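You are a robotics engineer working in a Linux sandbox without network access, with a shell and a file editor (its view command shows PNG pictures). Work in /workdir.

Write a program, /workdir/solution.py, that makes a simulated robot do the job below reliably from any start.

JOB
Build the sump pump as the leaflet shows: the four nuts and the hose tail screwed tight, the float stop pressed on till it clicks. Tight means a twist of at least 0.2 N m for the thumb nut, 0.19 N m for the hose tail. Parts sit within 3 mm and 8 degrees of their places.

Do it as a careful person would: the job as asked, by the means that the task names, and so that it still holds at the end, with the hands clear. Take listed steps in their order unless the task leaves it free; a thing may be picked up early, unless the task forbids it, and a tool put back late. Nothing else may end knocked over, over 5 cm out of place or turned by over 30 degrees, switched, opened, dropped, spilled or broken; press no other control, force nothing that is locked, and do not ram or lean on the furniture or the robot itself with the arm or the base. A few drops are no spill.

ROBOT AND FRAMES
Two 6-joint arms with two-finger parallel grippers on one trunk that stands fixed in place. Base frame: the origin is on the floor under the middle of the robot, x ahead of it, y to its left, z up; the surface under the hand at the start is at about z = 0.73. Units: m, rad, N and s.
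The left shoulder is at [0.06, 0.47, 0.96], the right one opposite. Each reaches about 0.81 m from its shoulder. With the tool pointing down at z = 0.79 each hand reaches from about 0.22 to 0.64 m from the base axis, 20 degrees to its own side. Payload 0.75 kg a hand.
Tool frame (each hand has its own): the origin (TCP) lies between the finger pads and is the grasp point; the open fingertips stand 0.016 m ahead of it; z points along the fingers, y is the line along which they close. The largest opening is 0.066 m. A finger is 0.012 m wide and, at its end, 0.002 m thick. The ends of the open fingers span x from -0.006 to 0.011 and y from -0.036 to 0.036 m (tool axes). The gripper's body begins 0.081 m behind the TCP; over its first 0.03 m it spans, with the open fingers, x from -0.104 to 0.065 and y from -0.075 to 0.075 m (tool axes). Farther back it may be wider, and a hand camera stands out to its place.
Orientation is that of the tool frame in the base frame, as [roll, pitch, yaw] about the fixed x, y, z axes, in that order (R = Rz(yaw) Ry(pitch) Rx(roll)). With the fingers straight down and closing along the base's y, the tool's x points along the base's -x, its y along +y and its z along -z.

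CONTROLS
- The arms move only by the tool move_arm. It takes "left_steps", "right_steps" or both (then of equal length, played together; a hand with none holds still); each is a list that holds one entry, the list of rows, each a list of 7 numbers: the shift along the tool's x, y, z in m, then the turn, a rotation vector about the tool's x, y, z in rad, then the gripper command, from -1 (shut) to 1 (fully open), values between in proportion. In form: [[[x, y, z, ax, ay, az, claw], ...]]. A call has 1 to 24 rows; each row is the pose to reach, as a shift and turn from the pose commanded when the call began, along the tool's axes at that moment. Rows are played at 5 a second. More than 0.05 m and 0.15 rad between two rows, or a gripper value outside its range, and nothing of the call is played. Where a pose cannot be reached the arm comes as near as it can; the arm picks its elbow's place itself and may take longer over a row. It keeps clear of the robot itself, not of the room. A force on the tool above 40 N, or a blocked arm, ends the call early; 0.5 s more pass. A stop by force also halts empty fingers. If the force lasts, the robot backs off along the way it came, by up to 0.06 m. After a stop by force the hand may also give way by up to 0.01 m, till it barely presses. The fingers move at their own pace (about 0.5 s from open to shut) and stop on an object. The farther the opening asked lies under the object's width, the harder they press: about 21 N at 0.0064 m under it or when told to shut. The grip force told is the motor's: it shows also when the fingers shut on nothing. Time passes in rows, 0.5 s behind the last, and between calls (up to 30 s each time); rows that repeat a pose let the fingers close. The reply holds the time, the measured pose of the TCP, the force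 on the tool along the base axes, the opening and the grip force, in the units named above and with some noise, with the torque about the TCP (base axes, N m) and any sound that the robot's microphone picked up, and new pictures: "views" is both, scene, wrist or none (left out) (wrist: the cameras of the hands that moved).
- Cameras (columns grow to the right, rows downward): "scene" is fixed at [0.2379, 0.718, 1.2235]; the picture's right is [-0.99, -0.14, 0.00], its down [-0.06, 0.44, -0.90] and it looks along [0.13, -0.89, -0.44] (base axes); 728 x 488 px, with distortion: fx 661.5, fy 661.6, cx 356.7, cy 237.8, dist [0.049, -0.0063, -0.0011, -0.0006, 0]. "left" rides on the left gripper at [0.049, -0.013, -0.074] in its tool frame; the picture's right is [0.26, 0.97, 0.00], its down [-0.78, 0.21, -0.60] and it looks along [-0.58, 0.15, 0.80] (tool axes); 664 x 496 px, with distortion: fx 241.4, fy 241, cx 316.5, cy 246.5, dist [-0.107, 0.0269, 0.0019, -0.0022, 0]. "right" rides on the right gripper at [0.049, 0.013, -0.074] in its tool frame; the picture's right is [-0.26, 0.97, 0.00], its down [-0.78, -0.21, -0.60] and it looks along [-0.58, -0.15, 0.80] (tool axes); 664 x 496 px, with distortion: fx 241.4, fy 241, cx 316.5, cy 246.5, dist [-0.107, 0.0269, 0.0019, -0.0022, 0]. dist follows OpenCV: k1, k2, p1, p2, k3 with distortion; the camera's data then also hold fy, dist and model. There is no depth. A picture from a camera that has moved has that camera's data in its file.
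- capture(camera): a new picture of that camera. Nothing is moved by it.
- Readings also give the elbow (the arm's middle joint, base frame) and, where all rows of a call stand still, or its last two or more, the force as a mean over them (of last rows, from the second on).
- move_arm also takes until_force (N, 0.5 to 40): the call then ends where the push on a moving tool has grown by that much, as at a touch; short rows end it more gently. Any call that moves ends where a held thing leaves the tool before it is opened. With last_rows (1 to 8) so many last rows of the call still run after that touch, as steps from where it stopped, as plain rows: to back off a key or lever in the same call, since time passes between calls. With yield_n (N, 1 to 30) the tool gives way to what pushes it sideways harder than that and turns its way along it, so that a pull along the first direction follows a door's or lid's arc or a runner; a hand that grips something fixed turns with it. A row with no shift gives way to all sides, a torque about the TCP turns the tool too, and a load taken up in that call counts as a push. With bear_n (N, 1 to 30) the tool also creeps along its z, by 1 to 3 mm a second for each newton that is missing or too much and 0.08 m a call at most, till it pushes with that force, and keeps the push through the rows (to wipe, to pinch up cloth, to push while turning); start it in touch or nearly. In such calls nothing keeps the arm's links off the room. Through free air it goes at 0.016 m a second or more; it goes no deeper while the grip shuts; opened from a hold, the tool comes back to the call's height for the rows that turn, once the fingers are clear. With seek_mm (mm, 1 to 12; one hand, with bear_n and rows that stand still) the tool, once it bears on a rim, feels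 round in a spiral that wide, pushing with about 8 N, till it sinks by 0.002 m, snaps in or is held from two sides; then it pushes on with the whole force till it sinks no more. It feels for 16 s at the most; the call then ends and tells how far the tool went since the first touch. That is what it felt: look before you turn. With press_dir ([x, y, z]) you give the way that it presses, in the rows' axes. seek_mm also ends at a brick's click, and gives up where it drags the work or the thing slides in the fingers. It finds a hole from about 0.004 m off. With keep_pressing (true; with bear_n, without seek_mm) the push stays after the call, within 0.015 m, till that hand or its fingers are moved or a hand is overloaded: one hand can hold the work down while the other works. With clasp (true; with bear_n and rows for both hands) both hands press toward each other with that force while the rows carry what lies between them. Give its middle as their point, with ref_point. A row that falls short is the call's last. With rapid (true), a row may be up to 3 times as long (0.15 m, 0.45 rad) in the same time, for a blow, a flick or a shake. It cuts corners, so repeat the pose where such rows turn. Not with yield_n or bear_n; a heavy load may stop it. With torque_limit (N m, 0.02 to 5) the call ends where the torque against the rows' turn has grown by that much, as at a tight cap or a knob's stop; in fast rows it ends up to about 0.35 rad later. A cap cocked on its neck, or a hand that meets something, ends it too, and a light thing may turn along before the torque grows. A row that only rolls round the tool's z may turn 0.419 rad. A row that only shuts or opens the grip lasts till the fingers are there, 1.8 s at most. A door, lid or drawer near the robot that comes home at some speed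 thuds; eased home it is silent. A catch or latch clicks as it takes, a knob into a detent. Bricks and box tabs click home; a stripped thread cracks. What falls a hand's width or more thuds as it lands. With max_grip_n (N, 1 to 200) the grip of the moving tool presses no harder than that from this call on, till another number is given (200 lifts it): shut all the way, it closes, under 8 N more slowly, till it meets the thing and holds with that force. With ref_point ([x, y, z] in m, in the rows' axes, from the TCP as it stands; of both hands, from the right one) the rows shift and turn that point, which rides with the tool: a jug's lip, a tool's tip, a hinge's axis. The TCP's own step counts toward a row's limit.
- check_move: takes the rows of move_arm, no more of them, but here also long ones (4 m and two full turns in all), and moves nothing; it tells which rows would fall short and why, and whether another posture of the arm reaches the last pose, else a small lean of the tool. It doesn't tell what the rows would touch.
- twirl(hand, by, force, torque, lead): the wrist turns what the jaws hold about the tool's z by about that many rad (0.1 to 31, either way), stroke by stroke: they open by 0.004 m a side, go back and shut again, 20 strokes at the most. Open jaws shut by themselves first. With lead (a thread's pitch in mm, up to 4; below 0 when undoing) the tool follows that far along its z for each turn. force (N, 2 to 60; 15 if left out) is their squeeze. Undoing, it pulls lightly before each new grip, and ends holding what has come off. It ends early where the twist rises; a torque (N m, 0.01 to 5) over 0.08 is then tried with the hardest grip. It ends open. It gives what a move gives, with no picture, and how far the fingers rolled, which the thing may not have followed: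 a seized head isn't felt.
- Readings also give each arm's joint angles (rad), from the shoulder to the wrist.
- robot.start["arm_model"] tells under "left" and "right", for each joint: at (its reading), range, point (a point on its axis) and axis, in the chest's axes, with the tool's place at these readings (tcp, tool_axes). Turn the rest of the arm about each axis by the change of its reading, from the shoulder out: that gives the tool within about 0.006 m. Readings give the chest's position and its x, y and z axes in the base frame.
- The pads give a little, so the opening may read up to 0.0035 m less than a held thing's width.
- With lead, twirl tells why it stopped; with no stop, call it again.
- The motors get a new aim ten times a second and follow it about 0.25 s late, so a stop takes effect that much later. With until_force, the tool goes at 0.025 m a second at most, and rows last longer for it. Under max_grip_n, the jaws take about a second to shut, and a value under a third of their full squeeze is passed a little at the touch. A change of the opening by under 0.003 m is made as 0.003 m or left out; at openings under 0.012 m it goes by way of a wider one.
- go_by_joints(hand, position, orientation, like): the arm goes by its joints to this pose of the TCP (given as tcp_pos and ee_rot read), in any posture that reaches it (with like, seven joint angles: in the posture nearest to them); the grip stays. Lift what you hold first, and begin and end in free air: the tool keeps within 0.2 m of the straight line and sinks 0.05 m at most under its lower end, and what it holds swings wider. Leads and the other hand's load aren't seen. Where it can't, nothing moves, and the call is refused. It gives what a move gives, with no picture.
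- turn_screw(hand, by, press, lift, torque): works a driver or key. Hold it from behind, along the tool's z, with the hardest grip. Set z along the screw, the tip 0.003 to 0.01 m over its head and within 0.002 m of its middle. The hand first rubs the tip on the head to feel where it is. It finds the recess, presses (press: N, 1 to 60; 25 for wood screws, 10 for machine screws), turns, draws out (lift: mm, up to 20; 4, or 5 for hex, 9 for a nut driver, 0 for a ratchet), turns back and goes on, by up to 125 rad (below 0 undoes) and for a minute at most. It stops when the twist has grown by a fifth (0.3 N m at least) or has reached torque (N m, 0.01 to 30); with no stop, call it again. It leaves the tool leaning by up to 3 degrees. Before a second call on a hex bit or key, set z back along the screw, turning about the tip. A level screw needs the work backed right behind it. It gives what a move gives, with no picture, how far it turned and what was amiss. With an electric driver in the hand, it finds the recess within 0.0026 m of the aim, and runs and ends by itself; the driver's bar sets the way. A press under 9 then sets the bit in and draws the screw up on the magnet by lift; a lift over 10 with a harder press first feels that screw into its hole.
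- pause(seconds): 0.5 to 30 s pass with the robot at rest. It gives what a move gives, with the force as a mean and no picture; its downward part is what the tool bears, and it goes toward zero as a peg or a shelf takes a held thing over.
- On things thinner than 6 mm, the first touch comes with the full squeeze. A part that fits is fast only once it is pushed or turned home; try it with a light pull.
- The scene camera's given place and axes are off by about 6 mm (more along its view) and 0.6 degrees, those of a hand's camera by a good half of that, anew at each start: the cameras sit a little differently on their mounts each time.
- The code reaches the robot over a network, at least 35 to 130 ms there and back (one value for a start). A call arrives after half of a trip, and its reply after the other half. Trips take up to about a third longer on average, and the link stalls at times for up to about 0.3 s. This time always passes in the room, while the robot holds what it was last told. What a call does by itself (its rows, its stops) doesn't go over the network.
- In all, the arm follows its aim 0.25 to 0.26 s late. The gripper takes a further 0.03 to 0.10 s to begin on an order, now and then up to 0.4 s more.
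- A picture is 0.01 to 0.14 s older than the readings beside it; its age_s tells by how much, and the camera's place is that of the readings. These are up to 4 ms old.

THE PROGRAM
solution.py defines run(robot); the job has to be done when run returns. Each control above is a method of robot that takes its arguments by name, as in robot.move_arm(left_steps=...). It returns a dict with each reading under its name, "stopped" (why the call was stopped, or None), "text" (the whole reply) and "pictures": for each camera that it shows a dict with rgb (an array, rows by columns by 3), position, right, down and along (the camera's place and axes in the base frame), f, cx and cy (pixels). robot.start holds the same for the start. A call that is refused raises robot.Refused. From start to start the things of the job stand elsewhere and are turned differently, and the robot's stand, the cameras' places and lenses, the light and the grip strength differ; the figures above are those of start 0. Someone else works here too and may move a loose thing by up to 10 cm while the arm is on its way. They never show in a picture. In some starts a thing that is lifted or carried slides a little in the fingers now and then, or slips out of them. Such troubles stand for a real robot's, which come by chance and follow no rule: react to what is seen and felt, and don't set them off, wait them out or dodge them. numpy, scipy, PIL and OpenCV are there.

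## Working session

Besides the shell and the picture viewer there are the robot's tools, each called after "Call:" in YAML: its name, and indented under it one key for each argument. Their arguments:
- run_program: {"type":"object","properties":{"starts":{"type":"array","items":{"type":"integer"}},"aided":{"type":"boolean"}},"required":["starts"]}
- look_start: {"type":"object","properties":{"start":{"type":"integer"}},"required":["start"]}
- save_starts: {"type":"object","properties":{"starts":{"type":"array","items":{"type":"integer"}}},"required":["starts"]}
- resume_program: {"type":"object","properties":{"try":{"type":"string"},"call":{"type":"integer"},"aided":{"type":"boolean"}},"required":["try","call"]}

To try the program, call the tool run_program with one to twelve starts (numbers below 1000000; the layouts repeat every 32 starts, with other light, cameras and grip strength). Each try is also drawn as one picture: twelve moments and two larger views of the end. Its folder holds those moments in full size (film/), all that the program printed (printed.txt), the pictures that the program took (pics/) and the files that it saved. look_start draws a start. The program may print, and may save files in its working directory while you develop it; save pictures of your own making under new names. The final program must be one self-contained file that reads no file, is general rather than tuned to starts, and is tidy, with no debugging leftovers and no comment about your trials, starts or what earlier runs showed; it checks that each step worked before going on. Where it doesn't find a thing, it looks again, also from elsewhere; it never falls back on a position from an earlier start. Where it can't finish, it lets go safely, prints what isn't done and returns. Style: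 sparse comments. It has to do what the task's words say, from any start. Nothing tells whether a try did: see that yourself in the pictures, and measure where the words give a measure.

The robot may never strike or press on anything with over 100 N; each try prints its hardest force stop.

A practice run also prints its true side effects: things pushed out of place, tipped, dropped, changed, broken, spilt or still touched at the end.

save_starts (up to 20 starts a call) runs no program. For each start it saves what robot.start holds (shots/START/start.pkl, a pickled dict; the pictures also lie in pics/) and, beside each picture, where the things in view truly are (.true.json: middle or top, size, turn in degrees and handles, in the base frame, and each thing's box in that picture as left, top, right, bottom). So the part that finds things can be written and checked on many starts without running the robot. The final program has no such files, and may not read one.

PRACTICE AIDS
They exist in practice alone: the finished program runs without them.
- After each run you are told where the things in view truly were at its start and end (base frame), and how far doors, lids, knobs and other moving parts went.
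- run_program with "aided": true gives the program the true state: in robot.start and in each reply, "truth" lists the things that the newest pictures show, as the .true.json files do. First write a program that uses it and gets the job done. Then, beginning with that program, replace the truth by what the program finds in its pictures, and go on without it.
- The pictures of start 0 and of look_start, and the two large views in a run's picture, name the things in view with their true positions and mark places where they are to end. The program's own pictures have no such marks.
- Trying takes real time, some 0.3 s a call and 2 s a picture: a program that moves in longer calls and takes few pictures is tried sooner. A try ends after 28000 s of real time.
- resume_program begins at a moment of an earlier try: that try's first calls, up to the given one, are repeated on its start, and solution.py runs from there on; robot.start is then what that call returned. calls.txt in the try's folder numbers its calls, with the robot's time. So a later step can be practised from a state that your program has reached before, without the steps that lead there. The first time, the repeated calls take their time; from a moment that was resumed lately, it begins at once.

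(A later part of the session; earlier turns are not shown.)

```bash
        if part.arm or not allowed or min(gaps.values(), default=1) >= 0.07:
            part.unsure = True
            raise Trouble(f'no way was found to move the {part.kind.name}')
        self.bring(min(gaps, key=gaps.get), None, 0, part.middle)

    def take(self, part, stance):
        arm, kind, rise = stance.arm, part.kind, headroom(part.T, part.kind)
        part.T, hold = stance.T, inv(stance.T) @ stance.tool
        lean = 0.02 if part.T[2, 2] > 0.995 else 0.07
        self.visit(arm, lifted(stance.tool, rise), stance.opening)
        for height, side, reach in ((0.022, 0.005, 0.014), (0, 0.001, 0.004)):
            found = self.see(arm.picture(), part, part.T, doubt(sigmas(side, min(side, 0.003), lean, lean * (2 - 1.9 * kind.round))), reach)
            if not found.good:
                part.unsure = True
                raise Trouble(f'the {kind.name} is not where it was')
            part.T, part.score = found.T, found.score
            x = gap(stance.T, found.T)
            if norm(x[:3]) > 0.015 or norm(x[3:]) > 0.2:
                raise Trouble(f'the {kind.name} has been moved')
            arm.settle(lifted(part.T @ hold, height), within=0.001 if height else 0.0006, tries=2 if height else 3)
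        if part.place is None and apply(hold, TIP)[2] < 0.0015 and part.shape is kind.shape:
            arm.go(lifted(arm.T, -0.003), pace=0.002, touching=True)
        log('at', gap(part.T @ hold, arm.T)[:3] / MM)  #D
        arm.clasp(0)
        log('grip', arm.width / MM, stance.width / MM, arm.reply[arm.name + '_grip_force'])  #D
        if abs(arm.width + 0.001 - stance.width) > 0.003:
            part.unsure = True
            self.release(arm, stance.opening)
            raise Trouble(f'the fingers missed the {kind.name}')
        part.arm, part.held, part.width, part.shape, arm.load = arm, inv(arm.T) @ part.T, arm.width, kind.shape, part
        self.lift(arm)
        self.see_load(arm, arm.picture(), 0.0012)

    def lift(self, arm):
        """Go straight up until the hand and its load are free to travel."""
        balls, obstacles = moved(arm.T, arm.balls()), self.obstacles()
        height = next((h for h in np.arange(0, 0.13, 0.005) if clearance(balls + (0, 0, h, 0), obstacles) > 0.012), 0.13)
        if height:
            arm.rise(height + 0.002)

    def see_load(self, arm, view, spread=0.0007):
        """Fit the held part; where it has slid or swung between the pads, find it there."""
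        part = arm.load
        T, in_pads = arm.T @ part.held, shift(-PADS) @ part.held
        found = self.see(view, part, T, doubt([spread] * 3 + [0.025, 0.04, 0.025], in_pads))
        if found.score < max(SEEN, part.score - 0.15) and found.count > 20:
            guesses = [arm.T @ turn(Y * a * DEG, PADS) @ part.held for a in range(-84, 90, 12) if a]
            wide = self.see(view, part, T, doubt([0.008, 0.001, 0.008, 0.04, 0.7, 0.1], in_pads), 0.016, None, guesses,
                            arm.T[:3, [0, 2]].T)
            found = wide if wide.score > found.score + 0.08 else found
        if found.count > 20 and found.score < SEEN - 0.07:
            part.T, part.unsure = T, True
            raise Trouble(f'the {part.kind.name} is not seen in the fingers')
        part.T, part.held, part.score, part.unsure = found.T, inv(arm.T) @ found.T, found.score, False

    def release(self, arm, opening):
        part = arm.load
        arm.go(arm.T, touching=True)
        if part:
            part.T, part.arm, part.held, arm.load = arm.T @ part.held, None, None, None
        arm.clasp(opening)
        arm.rise(0.02, pace=0.004)
        self.lift(arm)

    def lower(self, arm, goal, floor, stride, lag=0.0045):
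        """Lower the load to a height over the goal; False if it is held up on the way."""
        aim = arm.height(goal)
        while aim > floor:
            aim = max(aim - stride, floor)
            arm.go(arm.over(goal, aim), pace=0.002, touching=True)
            log('  lower', aim / MM, gap(goal, arm.T @ arm.load.held)[:3] / MM, arm.reply[arm.name + '_wrist_force'])  #D
            if arm.height(goal) > aim + lag:
                return False
        return True

    def set_down(self, part, stance):
        arm = stance.arm
        self.visit(arm, arm.over(stance.T, CRUISE - BOARD))
        if not part.unsure:
            self.see_load(arm, arm.picture())
        arm.settle(arm.over(stance.T, 0.03 if part.unsure else 0.009), within=0.0015, tries=2)
        self.lower(arm, stance.T, -0.02 if part.unsure else -0.009, 0.004)
        self.release(arm, stance.opening)
        found = self.see(arm.picture(), part, stance.T, doubt(sigmas(0.003, 0.002, 0.03, 0.05 - 0.048 * part.kind.round)), 0.008)
        part.T, part.unsure = found.T if found.good else stance.T, not found.good or found.T[2, 2] < 0.99
        part.relays += 1

    def recover(self):
        """After trouble: note what has left the fingers, and get both hands into free air."""
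        for arm in self.arms:
            part = arm.load
            if part and arm.width < 0.4 * part.width:
                part.T, part.arm, part.held, part.lost, arm.load = arm.T @ part.held, None, None, True, None
            if not arm.load and arm.opening < arm.width - 0.002:
                arm.clasp(arm.width + 0.007)
            self.lift(arm)
E
cat > src/k_fitting.py <<'E'


# ---------------------------------------------------------------- building the pump

class Seat:
    """Where a part comes to rest on its guide, with heights over that (mm).

    entry: it meets its stud, rod or bore; clear: it passes over all else; floor: the hand lowers it no farther;
    lift: the hand needs room from here up; thread: how far it is screwed on from there.
    """

    def __init__(self, kind, at, entry, clear=0, guide=FOOT, floor=-5, lift=0, thread=0):
        self.kind, self.guide, self.at, self.part, self.done = kind, guide, np.array(at) * MM, None, False
        self.entry, self.clear, self.floor, self.lift, self.thread = np.array([entry, max(entry, clear), floor, lift, thread]) * MM


def leaflet():
    crosswise = [STUDS[k] for k in (0, 2, 1, 3)]
    return [Seat(SHAFT, (0, 0, 3.5), 13.7, 20), Seat(SCREEN, (0, 0, 0), 17.2, 80),
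            Seat(BUSH, (0, 0, 13.7), 60.3, guide=SHAFT), Seat(CASING, (0, 0, 17.2), 43.5, 62),
            Seat(IMPELLER, (0, 0, 22.7), 51.3, guide=SHAFT), Seat(SEAL, (0, 0, 19.1), 7, 42, CASING, 0, 36),
            Seat(MOTOR, (0, 0, 42), 18.7, 38),
            *[Seat(WASHER, (*at, 48), 12.7, floor=4, lift=5) for at in crosswise],
            *[Seat(NUT, (*at, 55.2), 5.5, 8, thread=5.2) for at in crosswise],
            Seat(VALVE, (*OUTLET, 20), 23.7, guide=CASING, floor=-2),
            Seat(TAIL, (*OUTLET, 40), 4, 16, CASING, thread=7),
            Seat(FLOAT, (*ROD, 7.5), 84.5), Seat(STOP, (*ROD, 83), 9, floor=1)]


# How the fingers take a threaded part: its width there, and their height over its final place.
WRENCH = {NUT: (0.0255, 0.006), TAIL: (0.0226, 0.030)}


class Fitter(Handler):
    """Fits the parts one after the other."""

    def __init__(self, robot):
        super().__init__(robot)
        self.seats = leaflet()

    def guide(self, seat):
        return next(p for p in self.parts if p.kind is seat.guide and p.place is not None)

    def site(self, seat):
        return self.guide(seat).T @ shift(seat.at)

    def aim(self, arm, seat, fresh):
        """Look at the load, the pump and the part that guides the load."""
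        view, guide = arm.picture(), self.guide(seat)
        if arm.load:
            self.see_load(arm, view)
        if not self.locate(view, fresh) and fresh:
            self.find_pump(arm)
            raise Trouble('the pump was not seen well')
        if guide.kind is SHAFT:
            upright = self.foot.T @ shift(guide.place[:3, 3])
            guesses = [guide.T] + [upright @ pose(rot(S[:3, 0] * 0.04)) for S in SPINS[::4] if fresh]
            found = self.see(view, guide, upright if fresh else guide.T,
                             doubt(sigmas(0.0003, 0.0003, 0.04 if fresh else 0.006, 0.002)), guesses=guesses)
            if found.count > 20 and found.score > 0.35:
                guide.place = pose((inv(self.foot.T) @ found.T)[:3, :3], guide.place[:3, 3])
        elif guide.kind is CASING:
            found = self.see(view, guide, guide.T, doubt(sigmas(0.0003, 0.0001, 0.001, 0.004)))
            if found.count > 60 and found.good:
                guide.place = level(inv(self.foot.T) @ found.T, guide.place[2, 3])
        guide.T = self.foot.T @ guide.place
        return view

    def wiggle(self, arm, goal, radius, press):
        """Circle with the load while it presses lightly; True if it sinks."""
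        before = arm.height(goal)
        radii = radius * np.minimum(np.minimum(np.arange(1, 25) / 12, np.arange(23, -1, -1) / 3), 1)
        poses = [shift(r * rot(Z * 0.8 * k) @ X) @ arm.over(goal, before - press) for k, r in enumerate(radii)]
        arm.play(solve(arm.shoulder, np.array(poses)), touching=True)
        log('  wiggle', radius / MM, gap(goal, arm.T @ arm.load.held)[:3] / MM, arm.reply[arm.name + '_wrist_force'])  #D
        return arm.height(goal) < before - 0.0015

    def insert(self, part, stance, seat, rise):
        """Lower a held part into its seat and let go of it."""
        arm, held, site = stance.arm, part.held, self.site(seat)
        spin = pose((inv(site) @ stance.T)[:3, :3])
        tool = arm.over(site @ spin, rise)
        aside = shift(-0.025 * unit(tool[:3, 0] * (1, 1, 0))) @ tool
        self.visit(arm, aside if seat.guide is SHAFT and strain(arm.shoulder, aside) < np.inf else tool)
        heights = [seat.clear + 0.007] + [seat.entry + 0.008] * bool(seat.clear > seat.entry + 0.015) + [seat.entry + 0.004]
        for k, height in enumerate(heights):
            self.aim(arm, seat, k == 0)
            goal, slip = self.site(seat) @ spin, gap(held, part.held)
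            if norm(slip[:3]) > 0.005 or norm(slip[3:]) > 0.12 or norm((goal - site)[:3, 3]) > 0.018:
                raise Trouble(f'the {part.kind.name} has to be aimed anew')
            arm.settle(arm.over(goal, height), part.held[:3, 3], 0.0004, 3 if height == heights[-1] else 2)
        log('  start', gap(goal, arm.T @ part.held)[:3] / MM, gap(goal, arm.T @ part.held)[3:] / DEG)  #D
        arm.heard, lag, radii = '', 0.003 if part.kind is WASHER else 0.0045, [0.0015, 0.003]
        rest = max(seat.floor, 0.004 * (part.kind is SEAL), 0.006 * (part.kind is STOP))
        for _ in range(5):
            if self.lower(arm, goal, max(seat.entry - 0.008, seat.floor), 0.003, lag):
                self.lower(arm, goal, seat.floor, 0.005, lag)
            left = arm.height(goal) - max(rest, 0)
            if left < 0.002 or not radii or (left < 0.004 and len(radii) < 2):
                break
            if not self.wiggle(arm, goal, radii[0], lag - 0.001):
                radii.pop(0)
        self.see_load(arm, arm.picture())
        left = arm.height(goal) - max(rest, 0)
        log('  left', left / MM, gap(goal, arm.T @ part.held)[:3] / MM, gap(goal, arm.T @ part.held)[3:] / DEG)  #D
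        if left > 0.0045 or angle(part.T[:3, 2], goal[:3, 2]) > 0.25:
            raise Trouble(f'the {part.kind.name} does not go in')
        if part.kind is STOP:
            self.push(arm, 0.018)
        self.release(arm, arm.width + 0.007)
        part.T, part.place, seat.part = goal, inv(self.foot.T) @ goal, part
        self.check(arm, seat)

    def push(self, arm, depth):
        """Press down by steps until something is heard to snap home."""
        start = arm.T
        for down in np.arange(0.003, depth + 0.001, 0.003):
            if not self.snapped():
                arm.go(lifted(start, -down), pace=0.002, touching=True)
                log('  push', down / MM, (arm.T - start)[2, 3] / MM, arm.reply[arm.name + '_wrist_force'], arm.heard)  #D

    def snapped(self):
        return any(word in arm.heard for arm in self.arms for word in ('snap', 'click'))

    def check(self, arm, seat):
        """See that a part sits in its seat; where it shows elsewhere, it is loose again."""
        part, kind = seat.part, seat.kind
        for close in (False, True):
            for view in self.look(part.middle, 0.17, arm=arm) if close else [arm.picture()]:
                self.locate(view, fresh=close)
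                found = self.see(view, part, part.T, doubt(sigmas(0.0012, 0.002, 0.04, 0.02 - 0.018 * kind.round)), 0.004)
                x = gap(part.T, found.T)
                log('CHECK', kind.name, found.good, x[:3] / MM, x[3:] / DEG)  #D
                if found.good and norm(x[:2]) < 0.0035 and x[2] < 0.0035 and norm(x[3:]) < 0.11:
                    if kind in (CASING, MOTOR):
                        part.place = level(inv(self.foot.T) @ found.T, part.place[2, 3])
                    return
                if close and found.good:
                    part.T, part.place, seat.part = found.T, None, None
                    raise Trouble(f'the {kind.name} does not sit right')
        T, place, part.place = part.T, part.place, None
        if self.search(part):
            seat.part = None
            raise Trouble(f'the {kind.name} fell off')
        part.T, part.place, part.lost = T, place, False

    def wrench(self, seat):
        """The best way to stand over a threaded part: the arm, its lean, and the wrist's range that is free."""
        width, height = WRENCH[seat.kind]
        rolls, things, options = np.arange(-2.8, 2.81, 0.08), self.things(seat.part), []
        balls = hand_balls(round(width / MM) + 7)
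        for lean, arm in itertools.product(np.array([0, 8, 16, 24, 31]) * DEG, self.arms):
            tool = self.grip_pose(seat, arm, lean, 0)
            cost = max(strain(arm.shoulder, T, 0.7) for T in (tool, lifted(tool, 0.03))) + 6 * lean
            if cost < min((o[0] for o in options), default=np.inf):
                tools = [tool @ pose(rot(Z * roll)) for roll in rolls]
                free = [abs(T[2, 1]) < 0.22 and all(clearance(moved(lifted(T, h), balls), things, 0.003) >= 0.003
                                                    for h in (0, 0.025)) for T in tools]
                runs, count = ndimage.label(free)
                for run in (rolls[runs == k + 1][:46] for k in range(count)):
                    if len(run) > 4:
                        options.append((cost + 0.8 / np.ptp(run) + self.blindness(np.array([tool @ pose(rot(Z * run.mean()))]), 0.03)[0]
                                        + self.dice.random() * 0.3 * self.failures, arm, lean, run[0], run[-1]))
        if not options:
            raise Trouble(f'no hand can turn the {seat.kind.name}')
        return min(options, key=lambda o: o[0])[1:]

    def grip_pose(self, seat, arm, lean, roll):
        """The tool's pose round a threaded part, leaning toward the shoulder, with the wrist at this roll."""
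        site = self.site(seat)
        point = apply(site, Z * (WRENCH[seat.kind][1] + 0.004 - seat.thread))
        inward = unit((arm.shoulder - point) * (1, 1, 0))
        R = rot(np.cross(Z, inward) * lean) @ rot(swing(Z, site[:3, 2])) @ rot(Z * heading(-inward)) @ DOWN
        return pose(R @ rot(Z * roll), point) @ shift(Z * (0.004 - TIP[2]))

    def stroke(self, arm, q, low, high, opening, careful):
        """Open, roll back, shut and roll on. Returns the twist that is left on the wrist."""
        back, on = (q + np.r_[np.zeros(5), roll] for roll in (low, high))
        if careful:
            arm.clasp(opening)
            arm.play([back], touching=True, rapid=True)
            arm.clasp(0)
            arm.play([on, on], touching=True, rapid=True)
        else:
            arm.play([np.r_[q[:5], arm.q[5]]] + [back] * 4 + [on] * 2, [opening] * 3 + [0] * 4, touching=True, rapid=True)
        return -arm.moment @ arm.T[:3, 2]

    def tighten(self, seat):
        """Screw a part down by strokes of the wrist until the pads slip on it at full grip."""
        part, (arm, lean, low, high) = seat.part, self.wrench(seat)
        middle, half, width = (low + high) / 2, (high - low) / 2, WRENCH[seat.kind][0]
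        opening, twists, tight = width + 0.007, [], 0
        log('WRENCH', arm.name, lean / DEG, low / DEG, high / DEG)  #D
        self.visit(arm, lifted(self.grip_pose(seat, arm, lean, middle), 0.03), opening)
        self.aim(arm, seat, fresh=True)
        arm.settle(lifted(self.grip_pose(seat, arm, lean, middle), 0.012), within=0.001, tries=2)
        while tight < 4:
            turned = 2 * half * len(twists)
            if turned > 2 * np.pi * 1.8 * seat.thread / MM + 6:
                break
            if len(twists) % 12 == 0 and not tight:
                arm.clasp(opening)
                if twists:
                    arm.play([q], touching=True, rapid=True)
                self.aim(arm, seat, fresh=False)
                tool = self.grip_pose(seat, arm, lean, middle)
                arm.settle(tool, within=0.0006)
                q = solve(arm.shoulder, tool)
            reach = min(half, 0.45) if tight else half
            twists.append(self.stroke(arm, q, -reach, reach, opening, careful=tight > 0))
            log('  stroke', len(twists), twists[-1], arm.width / MM, gap(tool, arm.T)[:3] / MM, arm.reply[arm.name + '_wrist_force'])  #D
            if abs(arm.width - width) > 0.004:
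                break
            tight = tight + 1 if twists[-1] > min(np.median(twists[:6]), 0.11) + 0.085 else max(0, tight - 1)
        self.release(arm, opening)
        view = self.aim(arm, seat, fresh=False)
        home = self.site(seat) @ shift(-Z * seat.thread)
        found = max((self.see(view, part, lifted(home, h), doubt(sigmas(0.0007, 0.003, 0.02, 0.002))) for h in (0, seat.thread)),
                    key=lambda f: f.score)
        left = gap(home, found.T)[2]
        log('TIGHT', part.kind.name, tight, len(twists), left / MM)  #D
        if tight < 4 and not found.good:
            self.check(arm, seat)
        if (tight < 4 and not (found.good and left < 0.002)) or (found.good and left > 0.004):
            raise Trouble(f'the {part.kind.name} is not tight')
        part.T, part.place = home, inv(self.foot.T) @ home

    def press(self, seat):
        """Press the float stop home with the shut fingertips."""
        arm, lean, low, high = self.wrench(seat)
        self.visit(arm, lifted(self.grip_pose(seat, arm, lean, (low + high) / 2), 0.03), 0.004)
        self.aim(arm, seat, fresh=True)
        arm.clasp(0)
        tool = self.grip_pose(seat, arm, lean, (low + high) / 2) @ shift(-X * TIP[0])
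        arm.settle(lifted(tool, 0.012))
        self.push(arm, 0.03)
        arm.rise(0.03)
        if not self.snapped():
            raise Trouble('the float stop did not click')

    def mount(self, seat):
        if seat.part is None:
            rise = max(seat.clear + 0.015, CRUISE - self.site(seat)[2, 3])
            goal = self.site(seat) @ shift(Z * seat.lift)

            def cost(part):
                move = not part.lost and self.plan(part, goal, rise - seat.lift)
                return -1 if part.arm else move.cost if move else 20 + 10 * part.lost + norm(part.middle - goal[:3, 3])
            loose = [p for p in self.parts if p.kind is seat.kind and p.place is None]
            part = min(loose, key=cost) if loose[1:] else loose[0]
            for other in [arm.load for arm in self.arms if arm.load not in (None, part)]:
                self.bring(other, None, 0)
            self.insert(part, self.bring(part, goal, rise - seat.lift), seat, rise)
        if seat.thread:
            self.tighten(seat)
        if seat.kind is STOP and not self.snapped():
            self.press(seat)
        if seat.kind in (CASING, MOTOR, NUT, TAIL, FLOAT):
            self.join(seat.part)

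    def persist(self, action, tries):
        """Repeat an action until it works."""
        for self.failures in range(tries):
            try:
                if self.failures:
                    self.recover()
                return action()
            except self.troubles as trouble:
                log('TROUBLE', trouble)  #D
                checkpoint(self, f'trouble{_ROBOT[0].calls}')  #D
                if self.failures == tries - 1:
                    raise

    def build(self):
        if not self.pump:
            self.persist(self.calibrate, 2)
        if not self.surveyed:
            self.persist(lambda: self.identify(self.survey()), 2)
            checkpoint(self, 'survey')  #D
        for seat in self.seats:
            if not seat.done:
                self.persist(lambda: self.mount(seat), 8)
                seat.done = True
                checkpoint(self, f'{self.seats.index(seat):02d}{seat.kind.name.split()[-1]}')  #D

    def leave(self):
        """Set down what the hands hold, and take them out of the way."""
        self.recover()
        for arm in self.arms:
            if arm.load:
                self.bring(arm.load, None, 0)
        for arm in self.arms:
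            self.park(arm)


def run(robot):
    fitter = Fitter(robot)
    for action in (fitter.build, lambda: fitter.persist(fitter.leave, 3)):
        try:
            action()
        except fitter.troubles as trouble:
            print(f'Stopped: {trouble}.')
    missing = [seat.kind.name for seat in fitter.seats if not seat.done]
    print('Not done: ' + ', '.join(missing) if missing else 'The pump is built.')
E
cat > /tmp/e3.py <<'E'
import sys; sys.path.insert(0,'/workdir/dev')
from ed import *
sub('f_parts.py','        self.score = 0\n','        self.score = self.width = self.relays = 0\n')
sub('k_fitting.py','        self.seats = leaflet()\n','        self.seats, self.troubles = leaflet(), (Trouble, robot.Refused)\n')
sub('k_fitting.py','TAIL: (0.0226, 0.030)}','TAIL: (0.0226, 0.030), STOP: (0.0, 0.0158)}')
E
python3 /tmp/e3.py
cat > dev/hooks.py <<'E'
import time as _time
_LOG=[None]; _T0=_time.time()
def _fmt(x): return (np.array2string(x,precision=1,suppress_small=True,max_line_width=300,separator=',').replace(' ','') if isinstance(x,np.ndarray) else f'{x:.2f}' if isinstance(x,float) else str(x))
_ROBOT=[None]
def log(*a):
    r=_ROBOT[0]
    if r is None:
        if VERBOSE[0]: print(*map(_fmt,a))
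        return
    if _LOG[0] is None: _LOG[0]=open('log.txt','w')
    print(f'[{r.calls}]',*map(_fmt,a),file=_LOG[0],flush=True)
VERBOSE=[True]
def note(arm,reply):
    ex=[l for l in reply['text'].split('\n') if not l.startswith(('left_','right_','chest','t:','left joints','right joints','left:','right:','stops so far')) and l.strip()]
    if ex or reply['stopped']: log('   !!',arm.name,'; '.join(ex)[:230])
def devrobot(robot):
    r=Rec(robot); _ROBOT[0]=r; return r
_SH=[0]
def shot(view,part,found,others=()):
    if _ROBOT[0] is None: return
    os.makedirs('fits',exist_ok=True); _SH[0]+=1
    try: Image.fromarray(overlay(view,[(part.shape,found.T)],s=330,pad=25,others=others,gain=1.5)).save(f"fits/{_ROBOT[0].calls:04d}_{_SH[0]:03d}_{part.kind.name.split()[-1]}.jpg",quality=88)
    except Exception as e: log('shot failed',e)
def show(part,m):
    def st(s): return '-' if s is None else f"{s.arm.name} {s.cost:.1f} at {_fmt(s.T[:3,3]*1e3)} grasp {angle((inv(s.T)@s.tool)[:3,2],-Z)/DEG:.0f} lean {angle(s.tool[:3,2],-Z)/DEG:.0f} w {s.width*1e3:.0f}"
    log('PLAN',part.kind.name,None if m is None else f"{m.cost:.1f} {'direct' if m.direct else 'relay'} take {st(m.take)} put {st(m.put)}")
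KINDS={k.name:k for k in list(globals().values()) if isinstance(k,Kind)}
_SHARED={**{'S'+n:k.shape for n,k in KINDS.items()},**{'R'+n:k.racked for n,k in KINDS.items() if k.rack},**{'K'+n:k for n,k in KINDS.items()}}
_IDS={id(v):k for k,v in _SHARED.items()}
class _P(pickle.Pickler):
    def persistent_id(s,o):
        if id(o) in _IDS: return _IDS[id(o)]
        if isinstance(o,Rec): return 'robot'
        if isinstance(o,View): return 'view'
        if isinstance(o,type) and o.__name__ in globals() and globals()[o.__name__] is o and o.__module__ not in('builtins',) and not o.__module__.startswith(('numpy','scipy')): return 'C'+o.__name__
def checkpoint(b,tag):
    r=_ROBOT[0]
    if r is None: return
    log('checkpoint',tag,'call',r.calls,'t',b.arms[0].reply['t'] if b.arms[0].reply['t']>b.arms[1].reply['t'] else b.arms[1].reply['t'],'real',int(_time.time()-_T0),'cpu',int(_time.process_time()))
    st={k:v for k,v in b.__dict__.items() if k!='troubles'}
    with open(f'ck_{tag}.pkl','wb') as f: _P(f).dump((r.calls,st))
    pickle.dump(TRUTH,open('truth.pkl','wb'))
def thaw(path,r=None,cls=None):
    class U(pickle.Unpickler):
        def persistent_load(s,p): return r if p=='robot' else None if p=='view' else _SHARED[p] if p in _SHARED else globals()[p[1:]]
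    calls,st=U(open(path,'rb')).load(); cls=cls or Fitter; b=cls.__new__(cls); b.__dict__.update(st); b.troubles=(Trouble,)
    if r: r.calls=calls; b.troubles=(Trouble,r.Refused)
    return b
def restore(robot,path): return thaw(path,devrobot(robot))
TRUTH=[]
def truly(kind,T):
    r=_ROBOT[0]
    if r is None or not r.truth: return ''
    lo,hi=kind.shape.bounds(); m=apply(T,(lo+hi)/2); c=[t for t in (r.truth if kind is None else r.known.values()) if t['name']==('stop' if kind is STOP and t['name']=='stop' else kind.name)]
    c=[t for t in r.truth if t['name'] in (kind.name,'stop'*(kind is STOP))] or c
    if not c: return ''
    t=min(c,key=lambda t:norm(m-t['centre'])); d=(m-t['centre'])*1e3
    return f"| err {d[0]:.1f},{d[1]:.1f},{d[2]:.1f} tilt {angle(T[:3,2],Z)/DEG:.1f}/{t['tilt']}"+('' if kind.round else f" yaw {heading(T[:3,0])/DEG:.0f}/{t['yaw']}")
E
python3 - <<'E'
import sys; sys.path.insert(0,'/workdir/dev')
from ed import *
sub('/workdir/dev/rec.py',"s.truth=None;","s.truth=None; s.known={};")
sub('/workdir/dev/rec.py',"        pickle.dump((name","        for t in r.get('truth') or []: s.known[t['name'],tuple(t['centre'])]=t\n        pickle.dump((name")
s=open('/workdir/dev/xarm.py').read(); i=s.index('def okq'); j=s.index("exec(open('/workdir/dev/hooks"); open('/workdir/dev/xarm.py','w').write(s[:i]+s[j:])
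E
cat > dev/plan1.py <<'E'
_n=__name__; __name__='x'; exec(open('/workdir/dev/data.py').read())
def offline_bench(s):
    path=f'/tmp/bench{s}.pkl'
    d,V=loadrun(s); E=[(p['n'],unpack(RUNS[s],p)) for p in d['early']]
    R=FakeRobot(pickle.load(open(f'/workdir/shots/{s}/start.pkl','rb'))); R.Refused=KeyError; b=Fitter(R)
    for a in b.arms: a.wood=wood_colour([v for m,v in E if m==a.name],d['foot']); a.robot=None
    for v in V: v.arm=b.arms[v.name=='left']
    b.foot=Part(FOOT,d['foot']); b.foot.place=np.eye(4); b.parts=[b.foot]; b.join(b.foot)
    class R2: truth=d['things']; known={}; calls=0
    global truly
    t0=truly
    def truly(k,T):
        _ROBOT[0]=R2; r=t0(k,T); _ROBOT[0]=None; return r
    b.identify(V); truly=t0
    with open(path,'wb') as f: _P(f).dump((0,{k:v for k,v in b.__dict__.items() if k!='troubles'}))
    return b
if _n=='__main__':
  for s in map(int,sys.argv[1:]):
    t=time.time(); print('== start',s); offline_bench(s); print('time',time.time()-t)
E
export OMP_NUM_THREADS=1 OPENBLAS_NUM_THREADS=1; python3 dev/plan1.py 23 | cut -c1-160
```

```text
== start 23
found pump casing 0.78 [655.6,282.9,764.6] 0.79 False | err -5.2,-0.7,1.0 tilt 0.8/0 yaw 129/129.0
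label [27.9,-0.,-24.6,-24.4]
found pump motor 0.70 [625.6,-316.4,780.1] 0.37 False | err -4.4,0.6,-0.9 tilt 0.4/0 yaw 0/0.0
found switch float 0.73 [350.4,-232.3,752.3] 26.34 True | err -4.6,-0.3,-0.7 tilt 26.3/26
found casing seal 0.80 [639.2,-179.9,754.6] 0.44 False | err -3.8,0.1,0.6 tilt 0.4/0
found check valve 0.70 [534.4,134.1,758.8] 0.09 False | err -5.6,2.1,-0.2 tilt 0.1/0
found float stop 0.63 [524.4,-390.8,750.1] 0.10 False 
found thumb nut 0.73 [557.5,-224.,748.1] 0.12 False | err 139.5,130.0,-0.9 tilt 0.1/0
found thumb nut 0.72 [459.5,-275.2,747.7] 0.38 False | err 41.5,78.8,-1.3 tilt 0.4/0
found thumb nut 0.71 [413.3,-354.1,748.5] 0.12 False | err -4.7,-0.1,-0.5 tilt 0.1/0
found thumb nut 0.62 [430.8,-443.7,741.8] 89.73 True | err -5.2,0.3,-1.2 tilt 89.7/90
found impeller 0.77 [654.9,-56.8,763.8] 0.26 False | err -4.1,0.2,-0.2 tilt 0.3/0
found inlet screen 0.70 [622.2,103.6,750.3] 0.17 False | err -4.8,1.6,0.3 tilt 0.2/0
found stud washer 0.80 [498.6,142.2,750.6] 0.02 False | err -4.4,0.2,-0.4 tilt 0.0/0
found stud washer 0.80 [443.1,142.1,751.1] 0.01 False | err -4.9,0.1,0.1 tilt 0.0/0
found stud washer 0.79 [498.5,194.6,751.] 0.01 False | err -4.5,0.6,-0.0 tilt 0.0/0
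found stud washer 0.78 [443.,194.5,751.1] 0.00 False | err -5.0,0.5,0.1 tilt 0.0/0
found hose tail 0.67 [379.1,215.1,765.9] 0.43 True 
found thrust bush 0.57 [375.6,104.5,746.3] 0.09 True | err -5.4,-0.5,0.3 tilt 0.1/0
found ceramic shaft 0.65 [642.9,31.8,778.7] 0.43 False | err -5.1,1.8,-0.3 tilt 0.4/0
time 10.090509414672852
```

```bash
cd /workdir; ls; ls src dev; wc -l src/*.py; cat solution.py
```

```text
dev
old
pics
runs
shots
solution.py
src
start0
tools_truth.py
dev:
__pycache__
base0.py
cam.py
closeups.py
collect1.py
collect2.py
collect3.py
data.py
det.py
det2.py
ed.py
errfit.py
finger_geo.py
fits.py
foot_g.pkl
foot_geo.py
geo.py
hooks.py
lib.py
mont.py
offline.py
plan1.py
plot.py
put1.py
rec.py
sagfit.py
seed0.py
xarm.py

src:
a_geom.py
b_shape.py
c_vision.py
d_kin.py
e_hand.py
f_parts.py
g_find.py
h_foot.py
i_bench.py
j_handling.py
k_fitting.py
  101 src/a_geom.py
  195 src/b_shape.py
  182 src/c_vision.py
   49 src/d_kin.py
  267 src/e_hand.py
  133 src/f_parts.py
  232 src/g_find.py
   77 src/h_foot.py
  217 src/i_bench.py
  250 src/j_handling.py
  304 src/k_fitting.py
 2007 total
exec(open('/workdir/dev/collect3.py').read())
```

```bash
cd /workdir; cat src/a_geom.py src/b_shape.py src/d_kin.py
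```

```text
import collections
import copy
import functools
import itertools

import cv2
import numpy as np
from scipy import ndimage
from scipy.optimize import least_squares
from scipy.spatial.transform import Rotation

MM = 0.001
DEG = np.pi / 180
X, Y, Z = np.eye(3)


class Trouble(Exception):
    """A step did not work as planned."""


# ---------------------------------------------------------------- geometry

def unit(v):
    v = np.asarray(v, float)
    return v / np.maximum(np.linalg.norm(v, axis=-1, keepdims=True), 1e-12)


def norm(v):
    return float(np.linalg.norm(v))


def rot(v):
    return cv2.Rodrigues(np.asarray(v, float).reshape(3))[0]


def rotvec(R):
    return Rotation.from_matrix(R).as_rotvec()


def pose(R=np.eye(3), p=(0, 0, 0)):
    T = np.eye(4)
    T[:3, :3], T[:3, 3] = R, p
    return T


def inv(T):
    return pose(T[:3, :3].T, -T[:3, :3].T @ T[:3, 3])


def apply(T, P):
    return np.asarray(P) @ T[:3, :3].T + T[:3, 3]


def shift(v):
    return pose(p=v)


def turn(v, about=(0, 0, 0)):
    R = rot(v)
    return pose(R, about - R @ about)


def lifted(T, height):
    return shift(Z * height) @ T


def step(x):
    return pose(rot(x[3:]), x[:3])


def gap(A, B):
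    """The step, in A's axes, that leads from pose A to pose B."""
    D = inv(A) @ B
    return np.r_[D[:3, 3], rotvec(D[:3, :3])]


def swing(a, b):
    """The shortest rotation vector that takes direction a to direction b."""
    c = np.cross(a, b)
    if norm(c) < 1e-9 and np.dot(a, b) < 0:
        return np.pi * unit(np.cross(a, [0.6, 0.48, 0.64]))
    return unit(c) * np.arctan2(norm(c), np.dot(a, b))


def angle(a, b):
    return norm(swing(a, b))


def heading(v):
    return np.arctan2(v[1], v[0])


def level(T, z):
    return pose(rot(Z * heading(T[:3, 0])), [*T[:2, 3], z])


def doubt(sigma, T=np.eye(4)):
    """The covariance of a pose T whose six freedoms stray by sigma in the frame that it is given in."""
    R = T[:3, :3].T
    A = np.block([[R, R @ np.cross(T[:3, 3], np.eye(3))], [0 * R, R]]) * sigma
    return A @ A.T


# ---------------------------------------------------------------- shapes

class Shape:
    """A body made of upright tubes and blocks, with the edges that a camera can see of it. Built in mm."""

    def __init__(self):
        self.rings, self.walls, self.lines, self.tubes, self.blocks = [], [], [], [], []
        self.middle = np.zeros(3)
        self.cache = {}

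    def ring(self, r, z, at=(0, 0), w=1.0, cord=0.0):
        self.rings.append((*at, z, r, cord, w))
        return self

    def wall(self, r, z0, z1, at=(0, 0), w=1.0, r1=None):
        self.walls.append((*at, z0, r, z1, r if r1 is None else r1, w))
        return self

    def tube(self, r, z0, z1, bore=0.0, at=(0, 0)):
        self.tubes.append((*at, z0, z1, bore, r))
        return self

    def drum(self, r, z0, z1, bore=0.0, at=(0, 0), w=1.0, ends=(1, 1)):
        self.tube(r, z0, z1, bore, at).wall(r, z0, z1, at, w)
        for z, end in zip((z0, z1), ends):
            if end:
                self.ring(r, z, at, w * end)
                if bore:
                    self.ring(bore, z, at, w * end)
        return self

    def line(self, a, b, w=1.0):
        self.lines.append((*a, *b, w))
        return self

    def frame(self, at, half, z, w=1.0):
        c = [(at[0] + i * half[0], at[1] + j * half[1], z) for i, j in ((1, 1), (-1, 1), (-1, -1), (1, -1))]
        for k in range(4):
            self.line(c[k - 1], c[k], w)
        return self

    def block(self, at, half, z0, z1, yaw=0.0):
        self.blocks.append((*at, z0, z1, *half, yaw))
        return self

    def points(self, spacing):
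        """Points along all edges; those of a wall or a cord lie on its axis, with its radius beside them."""
        P, tangent, radius, weight = [], [], [], []

        def put(p, t, r, w):
            P.append(p)
            tangent.append(np.broadcast_to(t, p.shape))
            radius.append(np.broadcast_to(r, len(p)))
            weight.append(np.full(len(p), w))

        def spread(length):
            n = max(1, int(length / spacing + 0.37))
            return (np.arange(n) + 0.5) / n

        for x, y, z, r, cord, w in self.rings:
            a = 2 * np.pi * spread(max(2 * np.pi * r, 8 * spacing))
            c, s = np.cos(a), np.sin(a)
            put(np.c_[x + r * c, y + r * s, z + 0 * a], np.c_[-s, c, 0 * a], cord, w)
        for x, y, z0, r0, z1, r1, w in self.walls:
            u = spread(abs(z1 - z0) * 0.7)
            for side in (1, -1):
                put(np.c_[x + 0 * u, y + 0 * u, z0 + u * (z1 - z0)], (side * (r1 - r0), 0, z1 - z0),
                    side * (r0 + u * (r1 - r0)), w)
        for *ends, w in self.lines:
            a, b = np.array(ends[:3]), np.array(ends[3:])
            put(a + spread(norm(b - a))[:, None] * (b - a), b - a, 0, w)
        P, tangent, radius, weight = map(np.concatenate, (P, tangent, radius, weight))
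        return P * MM, unit(tangent), radius * MM, weight

    def outline(self, eye, spacing):
        grade = int(np.clip(round(2 * np.log2(spacing / MM)), -1, 5))
        if grade not in self.cache:
            self.cache[grade] = self.points(2 ** (grade / 2))
        P, tangent, radius, weight = self.cache[grade]
        P, tangent, weight = P.copy(), tangent.copy(), weight.copy()
        k = tangent[:, 2] == 0
        P[k] += unit(np.cross(tangent[k], eye - P[k])) * radius[k, None]
        k = ~k & (radius != 0)
        to_eye, r, t = eye - P[k], radius[k], tangent[k]
        flat = np.hypot(to_eye[:, 0], to_eye[:, 1]) + 1e-9
        flare = np.sign(r) * t[:, 0] / t[:, 2]
        c = (abs(r) + flare * to_eye[:, 2]) / flat
        a = heading(to_eye.T) + np.sign(r) * np.arccos(np.clip(c, -1, 1))
        out = np.c_[np.cos(a), np.sin(a), 0 * a]
        P[k] += out * abs(r)[:, None]
        tangent[k] = out * flare[:, None] + Z
        weight[k] *= (abs(c) < 0.97) * np.minimum(1, 1.4 * flat / np.linalg.norm(to_eye, axis=1))
        return P, tangent, weight

    def hides(self, eye, P, slack=0.25):
        """Which of the points the body hides from the eye."""
        P = P / MM
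        D = eye / MM - P
        D[abs(D) < 1e-6] = 1e-6
        hidden = np.zeros(len(P), bool)
        (px, py, pz), (dx, dy, dz) = P.T[:, :, None], D.T[:, :, None]

        def slab(p, d, lo, hi, t0=0.0, t1=1.0):
            a, b = (lo + slack - p) / d, (hi - slack - p) / d
            return np.maximum(np.minimum(a, b), t0), np.minimum(np.maximum(a, b), t1)

        if self.tubes:
            x, y, z0, z1, bore, r = np.array(self.tubes).T
            t0, t1 = slab(pz, dz, z0, z1)
            a, b, c = dx * dx + dy * dy, (px - x) * dx + (py - y) * dy, (px - x) ** 2 + (py - y) ** 2
            t = np.minimum(np.maximum(-b / a, t0), t1)
            far = np.maximum((a * t0 + 2 * b) * t0, (a * t1 + 2 * b) * t1) + c
            hidden |= ((t0 < t1) & ((a * t + 2 * b) * t + c < (r - slack) ** 2) & (far > (bore + slack) ** 2)).any(1)
        if self.blocks:
            x, y, z0, z1, ha, hb, yaw = np.array(self.blocks).T
            c, s = np.cos(yaw), np.sin(yaw)
            t0, t1 = slab(pz, dz, z0, z1)
            t0, t1 = slab((px - x) * c + (py - y) * s, dx * c + dy * s + 1e-9, -ha, ha, t0, t1)
            t0, t1 = slab((py - y) * c - (px - x) * s, dy * c - dx * s + 1e-9, -hb, hb, t0, t1)
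            hidden |= (t0 < t1).any(1)
        return hidden

    def distance(self, P):
        """How far each point lies outside the body."""
        px, py, pz = (P / MM).T[:, :, None]
        sides = []
        if self.tubes:
            x, y, z0, z1, bore, r = np.array(self.tubes).T
            rho = np.hypot(px - x, py - y)
            sides.append([np.maximum(rho - r, np.where(bore > 0, bore, -r) - rho), np.maximum(z0 - pz, pz - z1)])
        if self.blocks:
            x, y, z0, z1, ha, hb, yaw = np.array(self.blocks).T
            c, s = np.cos(yaw), np.sin(yaw)
            sides.append([abs((px - x) * c + (py - y) * s) - ha, abs((py - y) * c - (px - x) * s) - hb,
                          np.maximum(z0 - pz, pz - z1)])
        d = [np.linalg.norm(np.maximum(s, 0), axis=0) + np.minimum(np.max(s, 0), 0) for s in sides]
        return np.hstack(d).min(1) * MM

    def skin(self):
        """Points spread over the body's surface, some 6 mm apart."""
        if 'skin' not in self.cache:
            def span(a, b):
                return np.linspace(a, b, int(abs(b - a) / 7) + 2)
            P = [(x + u * np.cos(a), y + u * np.sin(a), z) for x, y, z0, z1, bore, r in self.tubes
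                 for z in span(z0, z1) for u in (span(bore, r) if z in (z0, z1) else [r])
                 for a in np.linspace(0, 2 * np.pi, int(u) + 6, endpoint=False)]
            P += [rot(Z * yaw) @ (u, v, z) + (x, y, 0) for x, y, z0, z1, ha, hb, yaw in self.blocks
                  for u in span(-ha, ha) for v in span(-hb, hb) for z in (z0, z1)]
            self.cache['skin'] = np.array(P) * MM
        return self.cache['skin']

    def bounds(self):
        if 'bounds' not in self.cache:
            ends = [((x - r, y - r, z0), (x + r, y + r, z1)) for x, y, z0, z1, _, r in self.tubes]
            for x, y, z0, z1, ha, hb, yaw in self.blocks:
                a, b, _ = abs(rot(Z * yaw)) @ (ha, hb, 0)
                ends.append(((x - a, y - b, z0), (x + a, y + b, z1)))
            self.cache['bounds'] = np.min(ends, (0, 1)) * MM, np.max(ends, (0, 1)) * MM
        return self.cache['bounds']


class Group:
    """Shapes that move as one, each with its pose in the group."""

    def __init__(self, members):
        self.members, self.middle = members, members[0][0].middle

    def outline(self, eye, spacing):
        lines = [(T, *shape.outline(apply(inv(T), eye), spacing)) for shape, T in self.members
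                 if shape.rings]
        return [np.concatenate(a) for a in zip(*[(apply(T, P), t @ T[:3, :3].T, w) for T, P, t, w in lines])]

    def hides(self, eye, P):
        return np.any([shape.hides(apply(inv(T), eye), apply(inv(T), P)) for shape, T in self.members], 0)


def clearance(balls, things, limit=0.03):
    """The least gap between balls (x, y, z, radius) and things (shape, pose), up to the limit."""
    for shape, T in things:
        P = apply(inv(T), balls[:, :3])
        lo, hi = shape.bounds()
        near = np.maximum(lo - P, P - hi).max(1) < balls[:, 3] + limit
        if near.any():
            limit = min(limit, (shape.distance(P[near]) - balls[near, 3]).min())
    return limit


def moved(T, balls):
    return np.c_[apply(T, balls[:, :3]), balls[:, 3]]


def skin_balls(shape, T):
    return np.c_[apply(T, shape.skin()), np.zeros(len(shape.skin()))]


# ---------------------------------------------------------------- kinematics

UPPER, CRANK, FORE, HAND = 0.30585, 0.19596, 0.3, 0.1997
LOW = np.array([-2.98, -1.74, CRANK + 0.27, -2.98, 0.25, -2.98])
HIGH = np.array([2.98, 1.2217, 3.03, 2.98, 2.12, 2.98])
SPARE = np.array([0.05, 0.02, 0.13, 0.1, 0.05, 0.1])
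DOWN = np.diag([-1.0, 1, -1])


def links(shoulder, q):
    """The tool's pose, and a point on each joint's axis with that axis."""
    R0 = rot(Z * q[0])
    R2 = R0 @ rot(Y * (q[1] + q[2]))
    R3 = R2 @ rot(Z * q[3])
    R5 = R3 @ rot(Y * q[4]) @ rot(Z * q[5])
    elbow = shoulder + UPPER * R0 @ [np.sin(q[1] + CRANK), 0, np.cos(q[1] + CRANK)]
    wrist = elbow + FORE * R2[:, 2]
    points = np.array([shoulder, shoulder, elbow, wrist, wrist, wrist])
    axes = np.array([Z, R0[:, 1], R0[:, 1], R2[:, 2], R3[:, 1], R5[:, 2]])
    return pose(R5, wrist + HAND * R5[:, 2]), points, axes


def jacobian(shoulder, q, point):
    _, points, axes = links(shoulder, q)
    return np.c_[np.cross(axes, point - points), axes].T


def solve(shoulder, T):
    """The joint angles for tool poses, elbow up; NaN where the arm is too short."""
    x, y, z = np.moveaxis(T[..., :3, 3] - HAND * T[..., :3, 2] - shoulder, -1, 0)
    c = (x * x + y * y + z * z - UPPER ** 2 - FORE ** 2) / (2 * UPPER * FORE)
    yaw, bend = np.arctan2(y, x), np.arccos(np.where(abs(c) < 1, c, np.nan))
    lean = np.arctan2(np.hypot(x, y), z) - np.arctan2(FORE * np.sin(bend), UPPER + FORE * c)
    cy, sy, cp, sp = np.cos(yaw), np.sin(yaw), np.cos(lean + bend), np.sin(lean + bend)
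    forearm = np.stack([cy * cp, sy * cp, -sp, -sy, cy, 0 * c, cy * sp, sy * sp, cp], -1)
    M = forearm.reshape(*np.shape(c), 3, 3) @ T[..., :3, :3]
    return np.stack([yaw, lean - CRANK, bend + CRANK, np.arctan2(M[..., 1, 2], M[..., 0, 2]),
                     np.arccos(np.clip(M[..., 2, 2], -1, 1)), np.arctan2(M[..., 2, 1], -M[..., 2, 0])], -1)


def strain(shoulder, T, spare=0):
    """How awkward tool poses are; infinite near a joint's limit, a straight elbow or a straight wrist."""
    q = solve(shoulder, T)
    inside = ((q > LOW + spare * SPARE) & (q < HIGH - spare * SPARE)).all(-1)
    _, _, elbow, twist, wrist, roll = np.moveaxis(abs(q), -1, 0)
    cost = 2 * np.maximum(0, 0.8 - elbow) + 0.15 * twist + np.maximum(0, 0.5 - wrist)
    return np.where(inside, cost + 0.05 * roll + 0.4 * np.maximum(0, roll - 2.2), np.inf)
```

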